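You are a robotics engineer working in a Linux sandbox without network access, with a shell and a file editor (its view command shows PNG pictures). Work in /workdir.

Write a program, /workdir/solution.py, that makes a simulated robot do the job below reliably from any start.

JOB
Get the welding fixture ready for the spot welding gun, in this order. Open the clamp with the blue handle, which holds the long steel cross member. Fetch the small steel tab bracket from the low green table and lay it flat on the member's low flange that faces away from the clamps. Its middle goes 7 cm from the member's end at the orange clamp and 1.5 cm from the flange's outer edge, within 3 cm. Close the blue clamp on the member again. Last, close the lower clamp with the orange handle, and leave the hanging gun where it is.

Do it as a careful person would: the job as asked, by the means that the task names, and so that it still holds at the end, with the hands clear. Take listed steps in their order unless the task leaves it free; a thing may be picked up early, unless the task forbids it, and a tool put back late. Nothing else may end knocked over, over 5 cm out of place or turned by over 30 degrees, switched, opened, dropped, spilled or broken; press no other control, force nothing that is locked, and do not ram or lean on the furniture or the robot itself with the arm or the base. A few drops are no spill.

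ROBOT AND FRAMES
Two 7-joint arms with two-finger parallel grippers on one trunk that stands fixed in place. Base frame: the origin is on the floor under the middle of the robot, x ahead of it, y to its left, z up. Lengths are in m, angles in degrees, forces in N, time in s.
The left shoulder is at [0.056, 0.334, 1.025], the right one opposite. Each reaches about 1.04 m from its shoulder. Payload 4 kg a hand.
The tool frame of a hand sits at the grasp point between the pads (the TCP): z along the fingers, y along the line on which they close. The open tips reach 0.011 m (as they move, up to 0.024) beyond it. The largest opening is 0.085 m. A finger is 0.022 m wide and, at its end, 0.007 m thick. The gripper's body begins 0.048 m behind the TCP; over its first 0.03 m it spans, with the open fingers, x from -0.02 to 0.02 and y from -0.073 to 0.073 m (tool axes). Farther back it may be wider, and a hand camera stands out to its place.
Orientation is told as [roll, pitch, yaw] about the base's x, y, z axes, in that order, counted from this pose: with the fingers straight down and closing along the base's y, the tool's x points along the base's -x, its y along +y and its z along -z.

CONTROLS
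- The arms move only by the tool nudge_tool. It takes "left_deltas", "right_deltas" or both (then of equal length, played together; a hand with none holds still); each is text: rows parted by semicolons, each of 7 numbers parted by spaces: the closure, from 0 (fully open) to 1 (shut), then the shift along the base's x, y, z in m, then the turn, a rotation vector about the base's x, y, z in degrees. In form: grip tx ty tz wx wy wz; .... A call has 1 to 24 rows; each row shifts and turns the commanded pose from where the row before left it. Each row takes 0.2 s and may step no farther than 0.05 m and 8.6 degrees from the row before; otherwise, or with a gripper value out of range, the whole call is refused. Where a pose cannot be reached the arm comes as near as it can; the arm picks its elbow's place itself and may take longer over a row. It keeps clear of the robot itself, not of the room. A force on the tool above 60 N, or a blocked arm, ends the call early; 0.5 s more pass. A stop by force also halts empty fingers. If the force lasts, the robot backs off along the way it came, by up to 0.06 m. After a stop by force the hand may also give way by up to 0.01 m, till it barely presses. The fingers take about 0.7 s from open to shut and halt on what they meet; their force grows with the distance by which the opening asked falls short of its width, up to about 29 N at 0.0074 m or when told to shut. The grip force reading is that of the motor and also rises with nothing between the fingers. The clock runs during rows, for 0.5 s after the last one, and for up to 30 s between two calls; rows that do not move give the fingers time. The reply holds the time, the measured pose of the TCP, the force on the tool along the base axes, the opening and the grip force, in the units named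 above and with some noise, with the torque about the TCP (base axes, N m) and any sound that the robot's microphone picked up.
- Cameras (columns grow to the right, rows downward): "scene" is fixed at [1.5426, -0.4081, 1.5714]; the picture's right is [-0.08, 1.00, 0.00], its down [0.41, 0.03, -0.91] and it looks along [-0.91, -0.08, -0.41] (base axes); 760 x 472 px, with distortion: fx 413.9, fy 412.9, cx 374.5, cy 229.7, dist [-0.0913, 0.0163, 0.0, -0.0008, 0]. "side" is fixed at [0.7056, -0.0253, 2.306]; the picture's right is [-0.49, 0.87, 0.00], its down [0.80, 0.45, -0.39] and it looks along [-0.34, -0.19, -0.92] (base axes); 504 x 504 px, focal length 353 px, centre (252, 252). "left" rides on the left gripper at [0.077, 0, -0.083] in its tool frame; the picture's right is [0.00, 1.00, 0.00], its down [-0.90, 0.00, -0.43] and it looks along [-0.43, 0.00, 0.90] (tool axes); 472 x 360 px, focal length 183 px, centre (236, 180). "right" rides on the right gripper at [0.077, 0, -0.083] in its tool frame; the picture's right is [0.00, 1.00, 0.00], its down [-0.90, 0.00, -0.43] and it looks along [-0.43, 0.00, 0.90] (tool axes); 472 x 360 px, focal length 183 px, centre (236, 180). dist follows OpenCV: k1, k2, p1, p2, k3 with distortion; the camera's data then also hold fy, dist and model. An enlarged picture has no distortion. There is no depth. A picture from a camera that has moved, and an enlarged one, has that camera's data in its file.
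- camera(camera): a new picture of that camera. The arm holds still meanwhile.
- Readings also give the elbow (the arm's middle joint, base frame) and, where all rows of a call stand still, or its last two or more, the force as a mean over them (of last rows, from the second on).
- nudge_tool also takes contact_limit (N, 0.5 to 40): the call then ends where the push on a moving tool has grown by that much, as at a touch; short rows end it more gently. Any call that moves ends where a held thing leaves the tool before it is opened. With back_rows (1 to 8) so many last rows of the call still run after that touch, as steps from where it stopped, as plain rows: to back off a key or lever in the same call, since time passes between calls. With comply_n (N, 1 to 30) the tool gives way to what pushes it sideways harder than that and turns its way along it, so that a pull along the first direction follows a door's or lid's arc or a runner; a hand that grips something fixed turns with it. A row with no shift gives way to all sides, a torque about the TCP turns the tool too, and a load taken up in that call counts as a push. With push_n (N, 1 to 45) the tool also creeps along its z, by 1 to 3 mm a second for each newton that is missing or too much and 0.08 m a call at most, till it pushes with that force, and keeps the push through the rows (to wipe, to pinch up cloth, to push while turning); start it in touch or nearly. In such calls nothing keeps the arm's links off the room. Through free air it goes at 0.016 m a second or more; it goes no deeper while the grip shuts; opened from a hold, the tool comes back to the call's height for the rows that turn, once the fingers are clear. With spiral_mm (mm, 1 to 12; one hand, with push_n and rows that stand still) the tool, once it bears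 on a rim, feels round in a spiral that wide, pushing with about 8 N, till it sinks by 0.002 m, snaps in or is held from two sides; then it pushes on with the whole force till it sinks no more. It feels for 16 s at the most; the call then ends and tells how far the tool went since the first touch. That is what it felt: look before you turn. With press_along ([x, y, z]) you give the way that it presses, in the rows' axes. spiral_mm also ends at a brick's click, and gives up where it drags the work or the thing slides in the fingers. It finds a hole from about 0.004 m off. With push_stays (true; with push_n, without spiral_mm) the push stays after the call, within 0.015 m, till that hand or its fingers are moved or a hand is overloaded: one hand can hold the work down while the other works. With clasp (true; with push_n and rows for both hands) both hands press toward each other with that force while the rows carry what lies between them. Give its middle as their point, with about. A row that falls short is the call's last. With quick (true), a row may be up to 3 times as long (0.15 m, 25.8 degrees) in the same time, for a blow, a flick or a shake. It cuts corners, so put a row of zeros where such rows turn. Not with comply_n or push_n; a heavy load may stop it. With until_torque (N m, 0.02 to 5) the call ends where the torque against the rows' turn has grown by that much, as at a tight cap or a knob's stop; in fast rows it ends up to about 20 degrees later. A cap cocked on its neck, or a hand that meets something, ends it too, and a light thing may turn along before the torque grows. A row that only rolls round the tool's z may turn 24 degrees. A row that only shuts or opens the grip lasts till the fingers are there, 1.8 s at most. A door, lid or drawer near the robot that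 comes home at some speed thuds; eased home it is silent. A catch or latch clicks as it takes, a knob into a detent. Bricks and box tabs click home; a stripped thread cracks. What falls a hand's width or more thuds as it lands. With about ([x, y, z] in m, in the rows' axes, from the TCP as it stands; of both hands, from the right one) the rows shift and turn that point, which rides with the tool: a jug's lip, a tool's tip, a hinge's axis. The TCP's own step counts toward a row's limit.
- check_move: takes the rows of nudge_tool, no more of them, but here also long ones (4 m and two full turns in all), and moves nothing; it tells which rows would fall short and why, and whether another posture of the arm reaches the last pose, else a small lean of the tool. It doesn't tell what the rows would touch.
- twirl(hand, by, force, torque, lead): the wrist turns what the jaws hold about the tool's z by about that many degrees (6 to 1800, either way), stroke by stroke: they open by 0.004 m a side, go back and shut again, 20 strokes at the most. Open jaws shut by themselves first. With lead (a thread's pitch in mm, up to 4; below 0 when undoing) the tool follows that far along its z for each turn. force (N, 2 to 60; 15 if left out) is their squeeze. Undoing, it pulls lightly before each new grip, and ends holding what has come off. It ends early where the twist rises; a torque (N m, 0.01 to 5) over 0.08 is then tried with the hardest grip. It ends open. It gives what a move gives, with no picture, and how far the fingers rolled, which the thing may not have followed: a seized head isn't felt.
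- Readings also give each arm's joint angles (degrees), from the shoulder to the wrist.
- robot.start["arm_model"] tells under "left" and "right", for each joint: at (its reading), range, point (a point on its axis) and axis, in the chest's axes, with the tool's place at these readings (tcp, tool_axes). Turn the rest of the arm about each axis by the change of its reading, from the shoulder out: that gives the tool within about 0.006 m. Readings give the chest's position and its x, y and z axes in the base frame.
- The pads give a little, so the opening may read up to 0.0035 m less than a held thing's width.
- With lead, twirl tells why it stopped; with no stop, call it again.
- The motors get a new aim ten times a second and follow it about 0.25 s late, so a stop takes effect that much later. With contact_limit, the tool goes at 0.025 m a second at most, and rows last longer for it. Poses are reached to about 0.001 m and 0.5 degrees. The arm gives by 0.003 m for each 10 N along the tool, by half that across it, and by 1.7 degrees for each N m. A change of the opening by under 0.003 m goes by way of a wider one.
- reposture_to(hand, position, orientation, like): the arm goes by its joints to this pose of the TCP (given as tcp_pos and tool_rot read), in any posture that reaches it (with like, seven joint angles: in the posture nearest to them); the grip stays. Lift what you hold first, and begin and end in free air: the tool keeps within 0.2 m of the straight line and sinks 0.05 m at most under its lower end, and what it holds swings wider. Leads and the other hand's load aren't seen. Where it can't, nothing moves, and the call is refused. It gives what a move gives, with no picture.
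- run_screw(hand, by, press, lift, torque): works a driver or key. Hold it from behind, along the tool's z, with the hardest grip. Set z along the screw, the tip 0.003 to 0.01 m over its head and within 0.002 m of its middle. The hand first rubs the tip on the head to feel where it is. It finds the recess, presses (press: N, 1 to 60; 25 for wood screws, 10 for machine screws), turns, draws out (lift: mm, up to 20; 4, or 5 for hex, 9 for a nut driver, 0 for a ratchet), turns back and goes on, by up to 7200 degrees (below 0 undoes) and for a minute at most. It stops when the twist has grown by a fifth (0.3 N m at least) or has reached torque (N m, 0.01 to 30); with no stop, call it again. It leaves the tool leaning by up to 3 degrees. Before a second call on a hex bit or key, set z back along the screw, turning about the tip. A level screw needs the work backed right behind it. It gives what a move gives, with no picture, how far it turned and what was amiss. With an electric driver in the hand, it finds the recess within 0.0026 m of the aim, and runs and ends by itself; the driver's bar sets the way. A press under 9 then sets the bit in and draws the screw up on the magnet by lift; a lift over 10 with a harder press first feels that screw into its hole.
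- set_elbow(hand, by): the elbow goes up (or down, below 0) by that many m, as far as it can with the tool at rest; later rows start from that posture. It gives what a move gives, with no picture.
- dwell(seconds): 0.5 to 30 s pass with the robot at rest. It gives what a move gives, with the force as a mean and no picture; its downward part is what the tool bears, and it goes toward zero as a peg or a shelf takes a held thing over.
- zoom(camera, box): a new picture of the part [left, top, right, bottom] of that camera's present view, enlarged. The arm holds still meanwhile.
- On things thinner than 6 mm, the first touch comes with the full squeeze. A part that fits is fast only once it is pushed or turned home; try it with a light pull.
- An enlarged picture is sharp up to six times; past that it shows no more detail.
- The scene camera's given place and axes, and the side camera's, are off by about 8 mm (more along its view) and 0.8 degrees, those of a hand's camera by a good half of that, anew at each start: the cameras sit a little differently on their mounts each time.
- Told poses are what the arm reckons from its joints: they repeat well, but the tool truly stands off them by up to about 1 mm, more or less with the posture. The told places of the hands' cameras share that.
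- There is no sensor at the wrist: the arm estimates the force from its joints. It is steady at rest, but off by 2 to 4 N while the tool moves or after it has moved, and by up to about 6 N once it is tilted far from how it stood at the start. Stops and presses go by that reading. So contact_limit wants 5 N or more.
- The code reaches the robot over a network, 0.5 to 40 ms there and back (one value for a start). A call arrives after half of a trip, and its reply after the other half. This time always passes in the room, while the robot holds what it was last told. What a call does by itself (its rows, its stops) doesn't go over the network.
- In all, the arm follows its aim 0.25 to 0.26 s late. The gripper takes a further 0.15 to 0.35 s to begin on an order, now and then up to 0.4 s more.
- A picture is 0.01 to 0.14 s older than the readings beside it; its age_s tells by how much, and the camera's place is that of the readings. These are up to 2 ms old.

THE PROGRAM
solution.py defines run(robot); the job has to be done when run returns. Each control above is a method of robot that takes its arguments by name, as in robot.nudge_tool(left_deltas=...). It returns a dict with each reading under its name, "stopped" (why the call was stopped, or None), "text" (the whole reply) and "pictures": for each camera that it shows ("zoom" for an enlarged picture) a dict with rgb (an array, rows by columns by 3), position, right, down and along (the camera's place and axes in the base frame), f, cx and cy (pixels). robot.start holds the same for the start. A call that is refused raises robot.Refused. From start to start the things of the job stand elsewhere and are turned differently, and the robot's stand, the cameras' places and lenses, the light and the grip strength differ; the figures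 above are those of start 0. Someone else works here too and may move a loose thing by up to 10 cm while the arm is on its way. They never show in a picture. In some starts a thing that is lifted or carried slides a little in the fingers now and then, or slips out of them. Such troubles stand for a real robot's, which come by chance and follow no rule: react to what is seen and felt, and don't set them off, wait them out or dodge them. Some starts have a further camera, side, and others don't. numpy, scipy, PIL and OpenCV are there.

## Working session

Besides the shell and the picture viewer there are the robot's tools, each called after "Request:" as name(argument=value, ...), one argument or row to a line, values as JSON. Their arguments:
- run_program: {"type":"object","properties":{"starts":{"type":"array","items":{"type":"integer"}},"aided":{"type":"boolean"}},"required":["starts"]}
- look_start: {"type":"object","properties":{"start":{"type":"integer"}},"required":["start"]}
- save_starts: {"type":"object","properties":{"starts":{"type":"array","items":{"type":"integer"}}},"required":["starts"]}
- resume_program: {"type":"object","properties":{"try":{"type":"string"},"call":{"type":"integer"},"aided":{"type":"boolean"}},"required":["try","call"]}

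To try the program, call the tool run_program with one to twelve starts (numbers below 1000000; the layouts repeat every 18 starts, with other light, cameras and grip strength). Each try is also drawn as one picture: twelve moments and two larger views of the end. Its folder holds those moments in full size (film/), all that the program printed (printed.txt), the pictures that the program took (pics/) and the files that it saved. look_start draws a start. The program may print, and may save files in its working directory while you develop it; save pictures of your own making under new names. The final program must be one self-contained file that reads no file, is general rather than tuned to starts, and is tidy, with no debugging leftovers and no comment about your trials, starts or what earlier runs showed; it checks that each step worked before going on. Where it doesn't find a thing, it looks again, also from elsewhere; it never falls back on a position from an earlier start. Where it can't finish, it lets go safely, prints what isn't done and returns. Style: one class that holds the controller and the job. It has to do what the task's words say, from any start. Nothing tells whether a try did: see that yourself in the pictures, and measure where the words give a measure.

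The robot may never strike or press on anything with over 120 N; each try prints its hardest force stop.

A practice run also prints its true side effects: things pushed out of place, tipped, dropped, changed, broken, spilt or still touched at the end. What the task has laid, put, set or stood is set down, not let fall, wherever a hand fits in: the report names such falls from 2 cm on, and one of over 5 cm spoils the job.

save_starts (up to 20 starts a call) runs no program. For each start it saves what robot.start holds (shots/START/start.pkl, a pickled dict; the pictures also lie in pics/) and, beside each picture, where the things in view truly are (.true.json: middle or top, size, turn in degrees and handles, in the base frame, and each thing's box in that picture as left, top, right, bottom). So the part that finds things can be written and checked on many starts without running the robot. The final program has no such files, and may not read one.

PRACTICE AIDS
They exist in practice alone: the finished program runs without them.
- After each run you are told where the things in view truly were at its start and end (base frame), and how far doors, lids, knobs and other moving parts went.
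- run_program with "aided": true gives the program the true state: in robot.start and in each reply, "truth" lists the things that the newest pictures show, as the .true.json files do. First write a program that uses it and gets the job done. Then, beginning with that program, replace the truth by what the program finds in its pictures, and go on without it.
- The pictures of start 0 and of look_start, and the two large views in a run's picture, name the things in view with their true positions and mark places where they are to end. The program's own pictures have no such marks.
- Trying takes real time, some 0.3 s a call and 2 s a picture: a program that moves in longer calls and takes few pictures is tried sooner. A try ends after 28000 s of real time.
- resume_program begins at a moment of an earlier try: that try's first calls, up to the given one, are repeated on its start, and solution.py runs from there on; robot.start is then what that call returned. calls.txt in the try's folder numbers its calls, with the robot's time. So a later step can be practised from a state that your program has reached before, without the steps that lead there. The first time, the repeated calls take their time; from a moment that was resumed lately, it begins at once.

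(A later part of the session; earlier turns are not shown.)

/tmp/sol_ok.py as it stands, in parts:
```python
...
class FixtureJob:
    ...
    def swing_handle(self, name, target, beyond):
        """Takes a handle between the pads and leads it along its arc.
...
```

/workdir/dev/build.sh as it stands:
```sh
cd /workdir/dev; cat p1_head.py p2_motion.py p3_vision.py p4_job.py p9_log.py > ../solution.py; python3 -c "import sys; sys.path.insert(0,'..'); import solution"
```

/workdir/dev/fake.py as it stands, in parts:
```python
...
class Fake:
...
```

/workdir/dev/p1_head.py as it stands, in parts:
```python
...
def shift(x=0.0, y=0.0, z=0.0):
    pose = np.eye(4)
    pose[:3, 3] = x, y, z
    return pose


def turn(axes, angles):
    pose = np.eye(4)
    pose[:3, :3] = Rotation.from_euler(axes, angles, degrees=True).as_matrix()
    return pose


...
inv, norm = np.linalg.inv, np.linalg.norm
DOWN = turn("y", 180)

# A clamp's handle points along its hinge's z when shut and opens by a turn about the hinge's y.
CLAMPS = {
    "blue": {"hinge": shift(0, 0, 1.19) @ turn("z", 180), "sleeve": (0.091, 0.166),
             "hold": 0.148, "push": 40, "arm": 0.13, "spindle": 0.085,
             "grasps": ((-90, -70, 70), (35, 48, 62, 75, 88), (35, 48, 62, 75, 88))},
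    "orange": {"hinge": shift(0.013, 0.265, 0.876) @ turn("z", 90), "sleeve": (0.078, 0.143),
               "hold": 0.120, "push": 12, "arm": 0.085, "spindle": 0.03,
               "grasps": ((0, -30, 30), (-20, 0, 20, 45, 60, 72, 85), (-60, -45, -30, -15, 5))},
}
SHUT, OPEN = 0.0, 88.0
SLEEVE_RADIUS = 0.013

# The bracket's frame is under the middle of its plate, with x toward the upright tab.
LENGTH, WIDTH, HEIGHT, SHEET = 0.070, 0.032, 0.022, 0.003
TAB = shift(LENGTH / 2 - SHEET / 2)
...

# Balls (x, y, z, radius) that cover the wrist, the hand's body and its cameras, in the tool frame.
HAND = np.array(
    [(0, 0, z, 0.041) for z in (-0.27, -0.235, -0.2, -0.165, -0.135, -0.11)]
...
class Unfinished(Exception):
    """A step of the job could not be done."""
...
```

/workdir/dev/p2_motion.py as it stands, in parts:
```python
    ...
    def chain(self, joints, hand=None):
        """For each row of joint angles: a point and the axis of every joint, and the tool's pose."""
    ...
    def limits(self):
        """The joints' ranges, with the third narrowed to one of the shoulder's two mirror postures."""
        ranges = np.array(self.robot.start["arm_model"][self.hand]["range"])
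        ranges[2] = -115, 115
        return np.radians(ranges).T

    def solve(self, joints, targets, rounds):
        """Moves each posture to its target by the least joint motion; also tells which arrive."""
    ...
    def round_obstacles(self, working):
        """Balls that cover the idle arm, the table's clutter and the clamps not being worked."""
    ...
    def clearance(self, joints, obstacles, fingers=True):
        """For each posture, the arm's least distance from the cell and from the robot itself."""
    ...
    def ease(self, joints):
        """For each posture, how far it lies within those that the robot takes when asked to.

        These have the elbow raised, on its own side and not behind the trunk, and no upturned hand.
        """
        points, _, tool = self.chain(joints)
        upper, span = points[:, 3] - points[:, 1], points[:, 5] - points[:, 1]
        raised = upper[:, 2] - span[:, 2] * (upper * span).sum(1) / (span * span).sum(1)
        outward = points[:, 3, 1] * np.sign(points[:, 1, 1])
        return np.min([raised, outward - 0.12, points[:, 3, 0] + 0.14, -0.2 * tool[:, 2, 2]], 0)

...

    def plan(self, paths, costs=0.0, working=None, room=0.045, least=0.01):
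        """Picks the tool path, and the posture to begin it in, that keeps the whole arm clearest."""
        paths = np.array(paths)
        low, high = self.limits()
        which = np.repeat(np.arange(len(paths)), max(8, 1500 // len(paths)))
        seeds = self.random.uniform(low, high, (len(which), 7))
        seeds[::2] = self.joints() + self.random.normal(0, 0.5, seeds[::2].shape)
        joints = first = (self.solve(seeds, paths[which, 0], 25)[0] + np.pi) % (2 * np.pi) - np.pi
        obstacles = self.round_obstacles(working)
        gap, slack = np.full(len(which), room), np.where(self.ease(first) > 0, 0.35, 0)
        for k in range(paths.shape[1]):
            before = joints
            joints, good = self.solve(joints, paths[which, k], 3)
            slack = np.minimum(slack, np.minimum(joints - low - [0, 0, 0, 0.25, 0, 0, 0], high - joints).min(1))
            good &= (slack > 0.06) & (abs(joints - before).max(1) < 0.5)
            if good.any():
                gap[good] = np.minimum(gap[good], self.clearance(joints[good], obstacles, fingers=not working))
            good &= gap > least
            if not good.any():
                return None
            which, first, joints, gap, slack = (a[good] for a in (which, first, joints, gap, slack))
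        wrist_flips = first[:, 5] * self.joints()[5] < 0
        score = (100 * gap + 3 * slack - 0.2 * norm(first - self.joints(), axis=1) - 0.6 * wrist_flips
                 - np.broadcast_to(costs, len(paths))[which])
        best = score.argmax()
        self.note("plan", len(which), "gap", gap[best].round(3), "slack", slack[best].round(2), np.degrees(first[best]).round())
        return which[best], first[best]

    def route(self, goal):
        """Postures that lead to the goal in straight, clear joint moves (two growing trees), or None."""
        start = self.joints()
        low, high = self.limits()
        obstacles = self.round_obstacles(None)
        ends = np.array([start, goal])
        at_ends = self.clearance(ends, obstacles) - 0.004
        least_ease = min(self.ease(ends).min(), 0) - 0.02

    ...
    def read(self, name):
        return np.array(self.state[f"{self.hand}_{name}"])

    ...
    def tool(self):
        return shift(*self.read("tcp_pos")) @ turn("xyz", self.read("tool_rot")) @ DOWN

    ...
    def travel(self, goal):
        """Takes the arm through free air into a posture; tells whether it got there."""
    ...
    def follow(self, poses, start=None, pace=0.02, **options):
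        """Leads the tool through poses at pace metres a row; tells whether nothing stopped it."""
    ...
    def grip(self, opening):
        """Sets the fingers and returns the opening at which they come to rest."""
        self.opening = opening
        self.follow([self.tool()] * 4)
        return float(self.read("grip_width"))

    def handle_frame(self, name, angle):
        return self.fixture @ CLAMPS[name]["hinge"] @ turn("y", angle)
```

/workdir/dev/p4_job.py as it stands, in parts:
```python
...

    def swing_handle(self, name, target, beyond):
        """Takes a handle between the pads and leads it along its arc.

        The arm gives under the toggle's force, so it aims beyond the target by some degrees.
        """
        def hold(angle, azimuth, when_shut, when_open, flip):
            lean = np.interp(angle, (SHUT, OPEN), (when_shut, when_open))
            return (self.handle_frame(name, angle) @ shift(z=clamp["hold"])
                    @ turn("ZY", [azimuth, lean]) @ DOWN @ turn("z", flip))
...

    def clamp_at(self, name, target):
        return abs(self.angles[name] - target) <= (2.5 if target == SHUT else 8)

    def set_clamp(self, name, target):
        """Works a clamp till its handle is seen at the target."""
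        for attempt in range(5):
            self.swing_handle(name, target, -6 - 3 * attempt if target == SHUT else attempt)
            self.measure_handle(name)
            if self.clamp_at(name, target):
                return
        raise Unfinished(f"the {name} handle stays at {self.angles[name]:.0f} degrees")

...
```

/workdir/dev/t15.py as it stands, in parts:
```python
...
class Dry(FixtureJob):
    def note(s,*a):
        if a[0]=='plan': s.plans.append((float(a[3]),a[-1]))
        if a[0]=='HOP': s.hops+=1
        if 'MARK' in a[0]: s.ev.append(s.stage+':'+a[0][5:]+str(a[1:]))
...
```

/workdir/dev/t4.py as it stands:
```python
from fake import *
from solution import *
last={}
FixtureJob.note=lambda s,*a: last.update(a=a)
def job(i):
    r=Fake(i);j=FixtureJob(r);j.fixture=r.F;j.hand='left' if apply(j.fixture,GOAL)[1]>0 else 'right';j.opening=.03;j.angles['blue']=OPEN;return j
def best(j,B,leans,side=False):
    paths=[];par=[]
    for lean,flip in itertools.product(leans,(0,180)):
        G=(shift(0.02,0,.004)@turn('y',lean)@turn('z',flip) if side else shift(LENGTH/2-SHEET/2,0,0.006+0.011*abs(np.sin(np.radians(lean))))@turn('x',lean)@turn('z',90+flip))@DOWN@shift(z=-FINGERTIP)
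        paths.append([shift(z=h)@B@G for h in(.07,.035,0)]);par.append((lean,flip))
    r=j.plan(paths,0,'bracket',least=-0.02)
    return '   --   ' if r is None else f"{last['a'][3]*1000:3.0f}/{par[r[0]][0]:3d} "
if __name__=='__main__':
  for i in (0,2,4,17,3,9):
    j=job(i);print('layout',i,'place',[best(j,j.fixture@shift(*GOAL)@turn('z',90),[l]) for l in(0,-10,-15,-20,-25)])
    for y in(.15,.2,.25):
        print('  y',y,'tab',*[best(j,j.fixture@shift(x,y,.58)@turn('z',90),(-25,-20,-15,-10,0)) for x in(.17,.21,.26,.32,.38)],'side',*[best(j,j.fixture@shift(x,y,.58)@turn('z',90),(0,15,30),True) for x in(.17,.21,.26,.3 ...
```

```bash
cd /workdir/dev && export OMP_NUM_THREADS=1; cat > /tmp/q.py <<'E'
import sys; sys.path.insert(0,'/workdir/dev')
from t15 import *
np.set_printoptions(suppress=True,precision=3,linewidth=200)
name=sys.argv[1]
r=Fake(17); j=Dry(r); j.fixture=r.F; j.hand='right'; j.plans=[]; j.doubt=.001; j.w=.025
j.angles['blue']=OPEN if name=='blue' else SHUT
class Stop(Exception): pass
def grab(paths,costs,working): j.P=np.array(paths); raise Stop
j.plan=grab
try: j.swing_handle(name,SHUT,0)
except Stop: pass
paths=j.P; grasps=list(itertools.product(*CLAMPS[name]['grasps'],(0,180)))
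low,high=j.limits(); which=np.repeat(np.arange(len(paths)),60)
seeds=j.random.uniform(low,high,(len(which),7))
first=(j.solve(seeds,paths[which,0],25)[0]+np.pi)%(2*np.pi)-np.pi; joints=first
obs=j.round_obstacles(name); gap=np.full(len(which),.06); slack=np.full(len(which),.35)
for k in range(paths.shape[1]):
    before=joints; joints,good=j.solve(joints,paths[which,k],3)
    slack=np.minimum(slack,np.minimum(joints-low-[0,0,0,.25,0,0,0],high-joints).min(1))
    if k==0: print('conv',good.mean(),'limits',(good&(slack>.06)).mean(),'ease',(good&(slack>.06)&(j.ease(first)>0)).mean())
    good&=(slack>.06)&(abs(joints-before).max(1)<.5)
    gap[good]=np.minimum(gap[good],j.clearance(joints[good],obs,False)); good&=gap>.01
    which,first,joints,gap,slack=(a[good] for a in (which,first,joints,gap,slack))
e=j.ease(first); print(len(e),'feasible')
for lo in (0,-.02,-.04,-.08,-1):
    ok=np.flatnonzero(e>lo); print('ease>',lo,len(ok))
    for b in ok[np.argsort(-(gap+.03*slack)[ok])][:2]:
        p=j.chain(first[b][None])[0][0]; print('   ',grasps[which[b]],gap[b].round(3),slack[b].round(2),np.degrees(first[b]).round(),'elbow',p[3],'e',e[b].round(3))
E
python3 /tmp/q.py blue > /tmp/o1 & python3 /tmp/q.py orange > /tmp/o2; wait; cat /tmp/o1 /tmp/o2; grep -E "plan|HOP|swing" ../runs/014_start17/log.txt | tail -8 | cut -c1-220
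```

```text
conv 0.9988888888888889 limits 0.23166666666666666 ease 0.019
283 feasible
ease> 0 6
    (-90, 88, 88, 0) 0.027 0.07 [  75.   20.   33.  119. -128. -111.  -47.] elbow [ 0.104 -0.189  1.419] e 0.0
    (-90, 75, 88, 0) 0.023 0.07 [  78.   21.   37.  119. -128. -110.  -46.] elbow [ 0.099 -0.183  1.417] e 0.0
ease> -0.02 6
    (-90, 88, 88, 0) 0.027 0.07 [  75.   20.   33.  119. -128. -111.  -47.] elbow [ 0.104 -0.189  1.419] e 0.0
    (-90, 75, 88, 0) 0.023 0.07 [  78.   21.   37.  119. -128. -110.  -46.] elbow [ 0.099 -0.183  1.417] e 0.0
ease> -0.04 7
    (70, 88, 35, 180) 0.048 0.12 [-144.   42.  -61.  124.  -49.   91.   26.] elbow [-0.169 -0.483  1.343] e -0.033
    (-90, 88, 88, 0) 0.027 0.07 [  75.   20.   33.  119. -128. -111.  -47.] elbow [ 0.104 -0.189  1.419] e 0.0
ease> -0.08 56
    (70, 88, 62, 0) 0.06 0.21 [ 55. -93.  78. 108. -15.  74. 160.] elbow [-0.175 -0.679  1.013] e -0.057
    (70, 88, 75, 0) 0.06 0.19 [-111.   77.  -80.   96.  150.  -94.    3.] elbow [-0.097 -0.707  1.127] e -0.064
ease> -1 283
    (70, 88, 48, 0) 0.06 0.32 [  50. -106.   56.  118.    6.   61.  129.] elbow [-0.194 -0.646  0.911] e -0.175
    (70, 88, 48, 0) 0.06 0.32 [ 43. -94.  72. 118. -11.  62. 152.] elbow [-0.24  -0.624  1.004] e -0.1
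conv 0.4661904761904762 limits 0.10531746031746032 ease 0.014920634920634921
33 feasible
ease> 0 19
    (-30, 20, -60, 180) 0.028 0.23 [ 54.  38. -12.  89.  45.  78.  -4.] elbow [ 0.214 -0.125  1.359] e 0.005
    (-30, 20, -60, 0) 0.028 0.21 [  49.   39.  -22.   89. -130.  -81.   -7.] elbow [ 0.238 -0.136  1.353] e 0.016
ease> -0.02 20
    (-30, 20, -60, 180) 0.028 0.25 [64. 37.  3. 90. 38. 73.  2.] elbow [ 0.177 -0.106  1.362] e -0.014
    (-30, 20, -60, 180) 0.028 0.23 [ 54.  38. -12.  89.  45.  78.  -4.] elbow [ 0.214 -0.125  1.359] e 0.005
ease> -0.04 26
    (-30, 20, -60, 180) 0.028 0.27 [74. 37. 19. 90. 29. 68. 10.] elbow [ 0.138 -0.084  1.357] e -0.036
    (-30, 20, -60, 180) 0.028 0.27 [73. 37. 17. 90. 30. 69.  9.] elbow [ 0.141 -0.086  1.358] e -0.034
ease> -0.08 28
    (-30, 20, -60, 180) 0.028 0.27 [74. 37. 19. 90. 29. 68. 10.] elbow [ 0.138 -0.084  1.357] e -0.036
    (-30, 20, -60, 180) 0.028 0.27 [73. 37. 17. 90. 30. 69.  9.] elbow [ 0.141 -0.086  1.358] e -0.034
ease> -1 33
    (-30, 20, -60, 180) 0.028 0.27 [74. 37. 19. 90. 29. 68. 10.] elbow [ 0.138 -0.084  1.357] e -0.036
    (-30, 20, -60, 180) 0.028 0.27 [73. 37. 17. 90. 30. 69.  9.] elbow [ 0.141 -0.086  1.358] e -0.034
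2 plan 47 gap 0.045 slack 0.35 [  6. -52. -22. 114.  20.  70.  17.]
5 plan 110 gap 0.045 slack 0.1 [ 39.   6.  -0.  46.  36. 112. 166.]
7 plan 78 gap 0.045 slack 0.35 [-23. -44. -13.  88.  -3.  89.  51.]
10 plan 85 gap 0.045 slack 0.3 [-126.  -68.  -38.   64.  -24.   90.  -32.]
17 plan 77 gap 0.045 slack 0.19 [-123.  -66.  -42.   64.  -19.   89.  -35.]
22 plan 63 gap 0.045 slack 0.34 [-121.  -63.  -49.   64.  -12.   88.  -40.]
26 plan 68 gap 0.045 slack 0.35 [-115.  -54.  -67.   64.    8.   87.  -54.]
30 plan 65 gap 0.041 slack 0.35 [-111.  -64.  -64.   77.   11.   74.  -59.]
```

```bash
cd /workdir/dev && python3 - <<'E'
m=open('p2_motion.py').read()
a=m.index('    def plan(self'); b=m.index('    def route(self')
m=m[:a]+'''    def rehearse(self, paths, which, seeds, working, least):
        """Follows the tool paths numbered in which from postures near the seeds.

        Returns a row for each that gets through: the path's number, the least clearance,
        the least slack to the joints' limits and the first posture.
        """
        low, high = self.limits()
        obstacles = self.round_obstacles(working)
        joints = first = (self.solve(seeds, paths[which, 0], 25)[0] + np.pi) % (2 * np.pi) - np.pi
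        gap, slack = np.full(len(which), AMPLE), np.where(self.ease(first) > 0, 0.35, 0)
        for k in range(paths.shape[1]):
            before = joints
            joints, good = self.solve(joints, paths[which, k], 3)
            slack = np.minimum(slack, np.minimum(joints - low - [0, 0, 0, 0.25, 0, 0, 0], high - joints).min(1))
            good &= (slack > 0.06) & (abs(joints - before).max(1) < 0.5)
            if good.any():
                gap[good] = np.minimum(gap[good], self.clearance(joints[good], obstacles, fingers=not working))
            which, first, joints, gap, slack = (a[good & (gap > least)] for a in (which, first, joints, gap, slack))
            if not len(which):
                break
        return np.c_[which, gap, slack, first]

    def plan(self, paths, costs, working=None, least=0.01):
        """Picks the tool path, and the posture to begin it in, that keeps the whole arm clearest."""
        paths, found = np.array(paths), np.zeros((0, 10))
        which = np.repeat(np.arange(len(paths)), max(8, 1500 // len(paths)))
        for _ in range(4):
            seeds = self.random.uniform(*self.limits(), (len(which), 7))
            parents = self.random.choice(np.vstack([self.joints(), found[:, 3:]]), len(seeds[::2]))
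            seeds[::2] = self.random.normal(parents, 0.25 if len(found) else 0.5)
            found = np.vstack([found, self.rehearse(paths, which, seeds, working, least)])
            if (found[:, 1] == AMPLE).sum() > 20:
                break
        if not len(found):
            return None
        number, gap, slack, first = found[:, 0].astype(int), found[:, 1], found[:, 2], found[:, 3:]
        wrist_flips = first[:, 5] * self.joints()[5] < 0
        effort = 0.25 * norm(first - self.joints(), axis=1) + 0.6 * wrist_flips + np.array(costs)[number]
        best = (100 * gap + 3 * slack - effort).argmax()
        self.note("plan", len(found), "gap", gap[best].round(3), "slack", slack[best].round(2), np.degrees(first[best]).round())
        return number[best], first[best]

'''+m[b:]
open('p2_motion.py','w').write(m)
h=open('p1_head.py').read()
h=h.replace('''
# Balls (x, y, z, radius)''','''AMPLE = 0.045

# Balls (x, y, z, radius)''')
open('p1_head.py','w').write(h)
E
sh build.sh; export OMP_NUM_THREADS=1; sed -i 's/^name=sys.argv\[1\]/name=sys.argv[1]; CLAMPS["blue"]["grasps"]=((-125,-110,-90,-70,-55,55,70,90,110,125),(35,62,88),(35,62,88))/; s/j.hand=.right./j.hand=sys.argv[2]/; s/(0,-.02,-.04,-.08,-1)/(0,-.04)/; s/\[:2\]\]:/[:5]]:/; s/)\]\[:2\]:/)][:5]:/' /tmp/q.py; (python3 /tmp/q.py blue right > /tmp/o1 & (python3 /tmp/q.py blue left;  python3 /tmp/q.py orange left) > /tmp/o2; wait); cat /tmp/o1 /tmp/o2
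```

```text
conv 0.9993518518518518 limits 0.23166666666666666 ease 0.03648148148148148
215 feasible
ease> 0 2
    (-90, 88, 88, 180) 0.021 0.09 [ 80.  21.  40. 119.  52. 109. -45.] elbow [ 0.094 -0.178  1.416] e 0.0
    (-90, 88, 88, 0) 0.017 0.12 [  86.   23.   49.  119. -128. -105.  -42.] elbow [ 0.079 -0.16   1.41 ] e 0.0
ease> -0.04 4
    (70, 88, 35, 180) 0.048 0.11 [-144.   41.  -59.  124.  -50.   93.   27.] elbow [-0.162 -0.483  1.348] e -0.033
    (70, 88, 35, 180) 0.048 0.09 [-140.   37.  -52.  124.  -51.   97.   31.] elbow [-0.134 -0.484  1.365] e -0.033
    (-90, 88, 88, 180) 0.021 0.09 [ 80.  21.  40. 119.  52. 109. -45.] elbow [ 0.094 -0.178  1.416] e 0.0
    (-90, 88, 88, 0) 0.017 0.12 [  86.   23.   49.  119. -128. -105.  -42.] elbow [ 0.079 -0.16   1.41 ] e 0.0
conv 0.49962962962962965 limits 0.31305555555555553 ease 0.04861111111111111
23 feasible
ease> 0 0
ease> -0.04 1
    (-90, 88, 88, 0) 0.035 0.35 [ 80.  32.  30.  99.  41. -55.  43.] elbow [0.106 0.111 1.381] e -0.009
conv 0.9992063492063492 limits 0.3903968253968254 ease 0.25484126984126987
70 feasible
ease> 0 18
    (0, 45, -60, 180) 0.044 0.35 [ 59.  34.  48.  98. 120. -64. 103.] elbow [0.188 0.13  1.372] e 0.01
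    (0, 45, -60, 180) 0.034 0.35 [ 55.  32.  41.  98. -56.  61. -80.] elbow [0.195 0.151 1.381] e 0.031
    (0, 20, -60, 180) 0.033 0.35 [ 60.  34.  49.  98. -60.  65. -77.] elbow [0.188 0.128 1.371] e 0.008
    (-30, 20, -60, 180) 0.028 0.32 [  67.   19.   31.  126. -102.   15.  -25.] elbow [0.121 0.203 1.422] e 0.083
    (0, 20, -60, 180) 0.026 0.35 [ 52.  31.  36.  97. 127. -59.  98.] elbow [0.2   0.163 1.385] e 0.043
ease> -0.04 44
    (0, 45, -60, 180) 0.044 0.35 [ 59.  34.  48.  98. 120. -64. 103.] elbow [0.188 0.13  1.372] e 0.01
    (0, 45, -60, 180) 0.034 0.35 [ 55.  32.  41.  98. -56.  61. -80.] elbow [0.195 0.151 1.381] e 0.031
    (0, 20, -60, 180) 0.033 0.35 [ 60.  34.  49.  98. -60.  65. -77.] elbow [0.188 0.128 1.371] e 0.008
    (0, 20, -60, 180) 0.033 0.35 [ 63.  36.  56.  98. -63.  69. -75.] elbow [0.182 0.107 1.36 ] e -0.013
    (0, 20, -60, 180) 0.033 0.35 [ 64.  37.  58.  98. -64.  70. -74.] elbow [0.181 0.102 1.357] e -0.018
```

```bash
cd /workdir/dev && python3 - <<'E'
m=open('p2_motion.py').read()
m=m.replace('''            if not len(which):
                break
        return np.c_[which, gap, slack, first]
''','''            if not len(which):
                return np.zeros((0, 10))
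        return np.c_[which, gap, slack, first][self.ease(joints) > -0.02]
''')
m=m.replace("points[:, 3, 0] + 0.14, -0.2 * tool[:, 2, 2]], 0)","points[:, 3, 0] + 0.14, 0.01 - 0.2 * tool[:, 2, 2]], 0)")
open('p2_motion.py','w').write(m)
h=open('p1_head.py').read()
a=h.index("# A clamp's handle points"); b=h.index('SHUT, OPEN =')
h=h[:a]+'''# A clamp's handle points along its hinge's z when shut and opens by a turn about the hinge's y.
# The hand comes from one of the sides, counted round the handle, and leans away from the handle's
# line; the loose sides will do only where the toggle does not resist.
CLAMPS = {
    "blue": {"hinge": shift(0, 0, 1.19) @ turn("z", 180), "sleeve": (0.091, 0.166),
             "hold": 0.148, "push": 40, "arm": 0.13, "spindle": 0.085,
             "sides": (-105, -90, 90, 105), "loose sides": (150, 180, 210),
             "leans": ((35, 48, 62, 75, 88), (35, 48, 62, 75, 88))},
    "orange": {"hinge": shift(0.013, 0.265, 0.876) @ turn("z", 90), "sleeve": (0.078, 0.143),
               "hold": 0.120, "push": 12, "arm": 0.085, "spindle": 0.03,
               "sides": (-30, 0, 30), "loose sides": (),
               "leans": ((-20, 0, 20, 45, 60, 72, 85), (-60, -45, -30, -15, 5))},
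}
'''+h[b:]
open('p1_head.py','w').write(h)
j=open('p4_job.py').read()
a=j.index('    def swing_handle('); b=j.index('    def clamp_at(')
j=j[:a]+'''    def handle_hold(self, name, angle, side, when_shut, when_open, flip):
        """The tool's pose with a handle between the pads; its lean changes evenly along the arc."""
        lean = np.interp(angle, (SHUT, OPEN), (when_shut, when_open))
        return (self.handle_frame(name, angle) @ shift(z=CLAMPS[name]["hold"])
                @ turn("ZY", [side, lean]) @ DOWN @ turn("z", flip))

    def plan_swing(self, name, target):
        """Chooses how to take a handle to the target or, where the arm is cramped, part of the way.

        Returns the angle at which the swing ends, the hold, the tool's path and the first posture.
        """
        clamp, start = CLAMPS[name], self.angles[name]
        ends = (target, (start + target) / 2) if abs(target - start) > 60 else (target,)
        for least, end in itertools.product((0.025, 0.01), ends):
            sides = clamp["sides"] + clamp["loose sides"] * (min(start, end) > 30)
            holds = list(itertools.product(sides, *clamp["leans"], (0, 180)))
            paths = []
            for hold in holds:
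                arc = [self.handle_hold(name, angle, *hold) for angle in np.linspace(start, end, 11)]
                paths.append([arc[0] @ shift(z=-back) for back in (0.075, 0.04)] + arc
                             + [arc[-1] @ shift(z=-back) for back in (0.04, 0.075)])
            costs = [0.7 * (side % 90 != 0) + abs(a - b) / 100 for side, a, b, _ in holds]
            chosen = self.plan(paths, costs, name, least)
            if chosen is not None:
                return end, holds[chosen[0]], paths[chosen[0]], chosen[1]
        raise Unfinished(f"the arm cannot reach the {name} handle")

    def swing_handle(self, name, target, beyond):
        """Takes a handle between the pads and leads it along its arc, slowly at both ends.

        The arm gives under the toggle's force, so it aims beyond the end by some degrees.
        """
        self.grip(0.06)
        end, hold, path, posture = self.plan_swing(name, target)
        self.note("swing", name, end, hold)
        if not self.travel(posture):
            return
        if (self.follow(path[2:3], contact_limit=15) and 0.015 < self.grip(0) < 0.035
                and self.follow(path[3:4], start=path[2], pace=0.003)
                and self.follow(path[4:-3], start=path[3], pace=0.01)):
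            self.follow([path[-3], self.handle_hold(name, end + beyond, *hold)], start=path[-4], pace=0.002,
                        contact_limit=CLAMPS[name]["push"])
            self.angles[name] = end
        self.grip(0.06)
        self.follow([self.tool() @ shift(z=-0.075)])

'''+j[b:]
j=j.replace("for attempt in range(5):\n            self.swing_handle(name, target, -6 - 3 * attempt if target == SHUT else attempt)","for attempt in range(6):\n            self.swing_handle(name, target, -6 - 2 * attempt if target == SHUT else attempt / 2)")
open('p4_job.py','w').write(j)
E
sh build.sh; export OMP_NUM_THREADS=1; sed -i "s/        if a\[0\]=='HOP': s.hops+=1/        if a[0]=='HOP': s.hops+=1\n        if a[0]=='swing': s.ev.append(str(int(a[2]))+str(a[3]).replace(' ',''))/" t15.py; (for s in 1 2; do python3 t15.py $s 0 1 3 4 ; done > /tmp/o1 2>&1 &  for s in 1 2; do python3 t15.py $s 9 12 17 35; done > /tmp/o2 2>&1; wait); cat /tmp/o1 /tmp/o2
```

```text
0 1 8s hops 15 len [0.7, 2.3, 2.1, 1.9, 2.9, 1.3, 2.8, 1.6, 1.4, 2.6] gap [45, 45, 45, 45, 45, 22, 45, 45, 45] ['88(-105,75,75,180)', '0(-105,75,75,180)', '0(0,45,-60,180)']
1 1 9s hops 15 len [1.0, 2.8, 0.5, 2.6, 2.7, 1.9, 2.5, 1.5, 1.4, 2.3] gap [45, 45, 45, 45, 45, 24, 45, 45, 45] ['88(-105,75,75,180)', '0(-105,75,75,180)', '0(0,45,-60,180)']
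3 1 15s hops 24 len [5.9, 2.8, 3.7, 1.9, 3.7, 1.4, 3.1, 1.5, 1.1, 5.4] gap [45, 45, 45, 45, 45, 26, 45, 45, 45] ['88(-90,48,48,0)', '0(-105,75,88,0)', '0(0,45,-60,0)']
4 1 9s hops 19 len [1.6, 3.4, 0.6, 2.1, 2.7, 3.7, 3.6, 1.3, 1.4, 3.3] gap [45, 45, 45, 45, 45, 20, 45, 45, 45] ['88(-90,75,75,180)', '0(-90,75,75,180)', '0(0,45,-60,180)']
0 2 9s hops 16 len [0.8, 2.3, 3.0, 2.6, 3.0, 1.3, 2.7, 1.6, 1.3, 2.6] gap [45, 45, 45, 45, 45, 22, 45, 45, 45] ['88(-105,62,75,180)', '0(-105,75,75,180)', '0(0,45,-60,180)']
1 2 8s hops 15 len [1.2, 2.6, 1.0, 2.9, 2.8, 2.1, 2.4, 1.6, 1.2, 2.3] gap [45, 45, 45, 45, 45, 24, 45, 45, 45] ['88(-105,75,75,180)', '0(-105,75,75,180)', '0(0,45,-60,180)']
3 2 16s hops 21 len [5.5, 2.8, 3.5, 2.1, 3.7, 1.9, 4.4, 2.4, 1.3, 5.9] gap [45, 45, 45, 45, 45, 26, 45, 45, 45] ['88(-90,48,48,0)', '0(-90,48,48,0)', '0(0,45,-60,0)']
4 2 10s hops 20 len [2.0, 3.5, 2.7, 4.7, 3.0, 3.1, 3.6, 1.3, 1.7, 3.4] gap [45, 45, 45, 45, 45, 20, 45, 45, 45] ['88(-90,75,75,180)', '0(-90,75,75,180)', '0(0,45,-60,180)']
9 1 13s hops 20 len [1.5, 4.5, 0.9, 2.7, 5.9, 1.5, 3.4, 2.1, 2.2, 1.4] gap [45, 45, 45, 45, 45, 19, 45, 45, 45] ['88(-90,48,35,0)', '0(-90,48,35,0)', '0(0,45,-60,180)']
12 1 11s hops 24 len [1.1, 4.2, 4.2, 2.1, 4.1, 1.2, 2.5, 2.9, 1.8, 5.8] gap [45, 45, 45, 45, 25, 24, 45, 45, 45] ['88(-90,48,48,0)', '0(-90,48,48,0)', '0(0,45,-60,180)']
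17 1 22s hops 28 len [2.7, 3.7, 0.1, 5.2, 3.4, 1.5, 3.8, 2.8, 2.5, 2.5, 6.4] gap [45, 45, 45, 28, 45, 16, 45, 31, 28, 45] ['88(-90,88,88,0)', '44(-105,35,62,0)', 'blue again', '0(-90,75,88,0)', '0(-30,20,-60,0)']
35 1 26s hops 27 len [2.9, 3.2, 3.9, 2.6, 3.0, 1.5, 3.2, 6.1, 2.0, 2.1, 2.8] gap [45, 45, 45, 23, 45, 16, 45, 32, 28, 45] ['88(-90,88,88,180)', '44(90,48,75,180)', 'blue again', '0(-90,75,88,0)', '0(-30,20,-60,180)']
9 2 15s hops 22 len [2.1, 5.0, 0.4, 1.7, 4.3, 1.3, 3.1, 2.0, 2.6, 1.8] gap [43, 45, 45, 45, 25, 13, 45, 45, 45] ['88(-90,48,35,0)', '0(-90,48,35,0)', '0(0,45,-60,180)']
12 2 18s hops 22 len [1.2, 1.4, 3.2, 1.9, 5.5, 1.6, 3.4, 2.4, 1.1, 3.6] gap [45, 45, 45, 45, 45, 24, 45, 45, 45] ['88(-90,48,48,0)', '0(-90,48,48,0)', '0(0,45,-60,0)']
17 2 33s hops 35 len [2.7, 3.2, 3.1, 2.6, 4.0, 3.7, 1.6, 3.5, 5.7, 2.7, 2.6, 2.5] gap [45, 45, 45, 42, 45, 45, 16, 45, 37, 28, 45] ['44(-90,75,88,0)', 'open again', '88(90,75,75,180)', '44(90,35,75,180)', 'blue again', '0(-90,75,88,180)', '0(-30,20,-60,180)']
35 2 28s hops 35 len [2.6, 0.4, 3.1, 1.8, 4.4, 7.0, 4.4, 4.8, 2.9, 2.6, 6.4] gap [45, 45, 45, 30, 45, 25, 16, 28, 28, 45] ['44(-90,75,88,180)', 'open again', '88(90,62,88,0)', '0(-105,88,88,0)', '0(-30,20,-60,0)']
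```

```bash
cd /workdir/dev && head -50 t9.py t11.py; ls ../runs/014_start9 ../runs/014_start9/pics | head -50; cat ../runs/014_start9/pics/*zoom.json | head -c 600; head -12 ../runs/014_start9/calls.txt | cut -c1-200
```

```text
==> t9.py <==
from t4 import *
j=job(1); print(np.degrees(j.limits()).round())
a=np.radians([7.,80,-4,38,-153,-74,19]); g=np.radians([13.,25,43,62,-25,80,23]); m=np.radians([6.8, 66.5, 6.1, 44.5, -119.2, -35.4, 19.5])
Q=np.linspace(m,g,19); P=j.chain(Q)[2]
print(P[:,:3,3].round(3), norm(P[:,:3,3]-np.linspace(P[0,:3,3],P[-1,:3,3],19),axis=1).round(3), np.degrees(np.arccos(-P[:,2,2])).round())
L=[dict(position=p[:3,3].round(4).tolist(),orientation=Rotation.from_matrix((p@DOWN)[:3,:3]).as_euler('xyz',degrees=True).round(2).tolist(),like=np.degrees(q).round(1).tolist()) for p,q in zip(P,Q)]
open('../solution.py','w').write(f'''L={L!r}
def run(robot):
    print(robot.start["right_joint angles"], "arm_model" in robot.start)
    at=0
    while at<18:
        for k in range(min(18,at+7),at,-1):
            try:
                r=robot.reposture_to(hand="right",**L[k]); print(at,k,"ok",L[k]["like"],r["right_joint angles"],r["t"]); at=k; break
            except robot.Refused as e: print(at,k,e)
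        else: break
''')

==> t11.py <==
from t4 import *
import glob,re
rows=[]
J={}
for f in sorted(glob.glob('../runs/0*/log.txt')):
    i=int(re.search(r'start(\d+)',f).group(1))%18
    if i not in J: J[i]=job(i)
    j=J[i]; goal=None; off=None
    L=open(f).read().split('\n')
    for k,l in enumerate(L):
        if ' plan ' in l: goal=np.array(re.search(r'\[(.*)\]',l).group(1).split(),float)
        if ' rep ' in l and ' rep ' not in L[k+1] and 'Refused' not in L[k+1] and goal is not None and L[k+1]:
            off=np.array(re.search(r'\[(.*?)\]',l).group(1).split(),float); rows.append((i,j,goal,off)); goal=None
def feat(j,q):
    p,a,t=j.chain(np.radians(q)[None]); s,e,w=p[0,1],p[0,3],p[0,5]
    u=(w-s)/norm(w-s); v=e-s-((e-s)@u)*u; up=np.array([0,0,1.])-u[2]*u
    return np.degrees(np.arctan2(np.cross(up,v)@u,up@v)),e,w,t[0,:3,3]
out=[]
for i,j,g,o in rows:
    sw,e,w,t=feat(j,g); sw2,e2,_,_=feat(j,g+o)
    out.append((abs(sw),f"{i:2d} {j.hand[0]} sw {sw:5.0f}->{sw2:5.0f} e {e.round(2)} ->{e2.round(2)} wz {w[2]:.2f} tz {t[2]:.2f} {g.astype(int)}",abs(sw-sw2)))
print(len(out))
for a,s,d in sorted(out):
    if a>42 or d>5: print(s)
../runs/014_start9:
calls.txt
film
film.png
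log.txt
pics
printed.txt
solution.py

../runs/014_start9/pics:
000_left.json
000_left.png
000_right.json
000_right.png
000_scene.json
000_scene.png
000_side.json
000_side.png
001_zoom.json
001_zoom.png
002_zoom.json
002_zoom.png
006_zoom.json
006_zoom.png
009_zoom.json
009_zoom.png
011_zoom.json
011_zoom.png
027_zoom.json
027_zoom.png
036_zoom.json
036_zoom.png
040_zoom.json
040_zoom.png
049_zoom.json
049_zoom.png
053_zoom.json
053_zoom.png
061_zoom.json
061_zoom.png
063_zoom.json
063_zoom.png
069_zoom.json
069_zoom.png
085_zoom.json
085_zoom.png
098_zoom.json
098_zoom.png
101_zoom.json
101_zoom.png
{"position": [0.0437, 1.3888, 1.4166], "right": [-0.9638, -0.2665, 0.0], "down": [-0.1005, 0.3634, -0.9262], "along": [0.2468, -0.8927, -0.377], "f": 603.8, "cx": 495.6, "cy": 273.5, "age_s": 0.092}{"position": [0.288, -0.0486, 2.2447], "right": [0.9966, -0.0829, 0.0], "down": [-0.0694, -0.8338, -0.5477], "along": [0.0454, 0.5458, -0.8367], "f": 1097.3, "cx": 236.2, "cy": 221.9, "age_s": 0.094}{"position": [0.0797, 0.4906, 1.4216], "right": [0.7831, -0.1001, 0.6137], "down": [-0.1182, -0.993, -0.011], "along": [0.6105, -0.0639, -0.7894], "f": 233.3, "cx": 219.4, "cy": 229.6, "age_s": 0.09}{"po1 0.6 s zoom
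2 1.2 s zoom
3 5.2 s reposture_to
4 7.0 s reposture_to
5 7.1 s zoom
6 17.1 s reposture_to
7 17.1 s zoom
8 20.2 s reposture_to
9 20.2 s zoom
10 22.5 s nudge_tool
11 26.3 s reposture_to
12 28.1 s reposture_to
```

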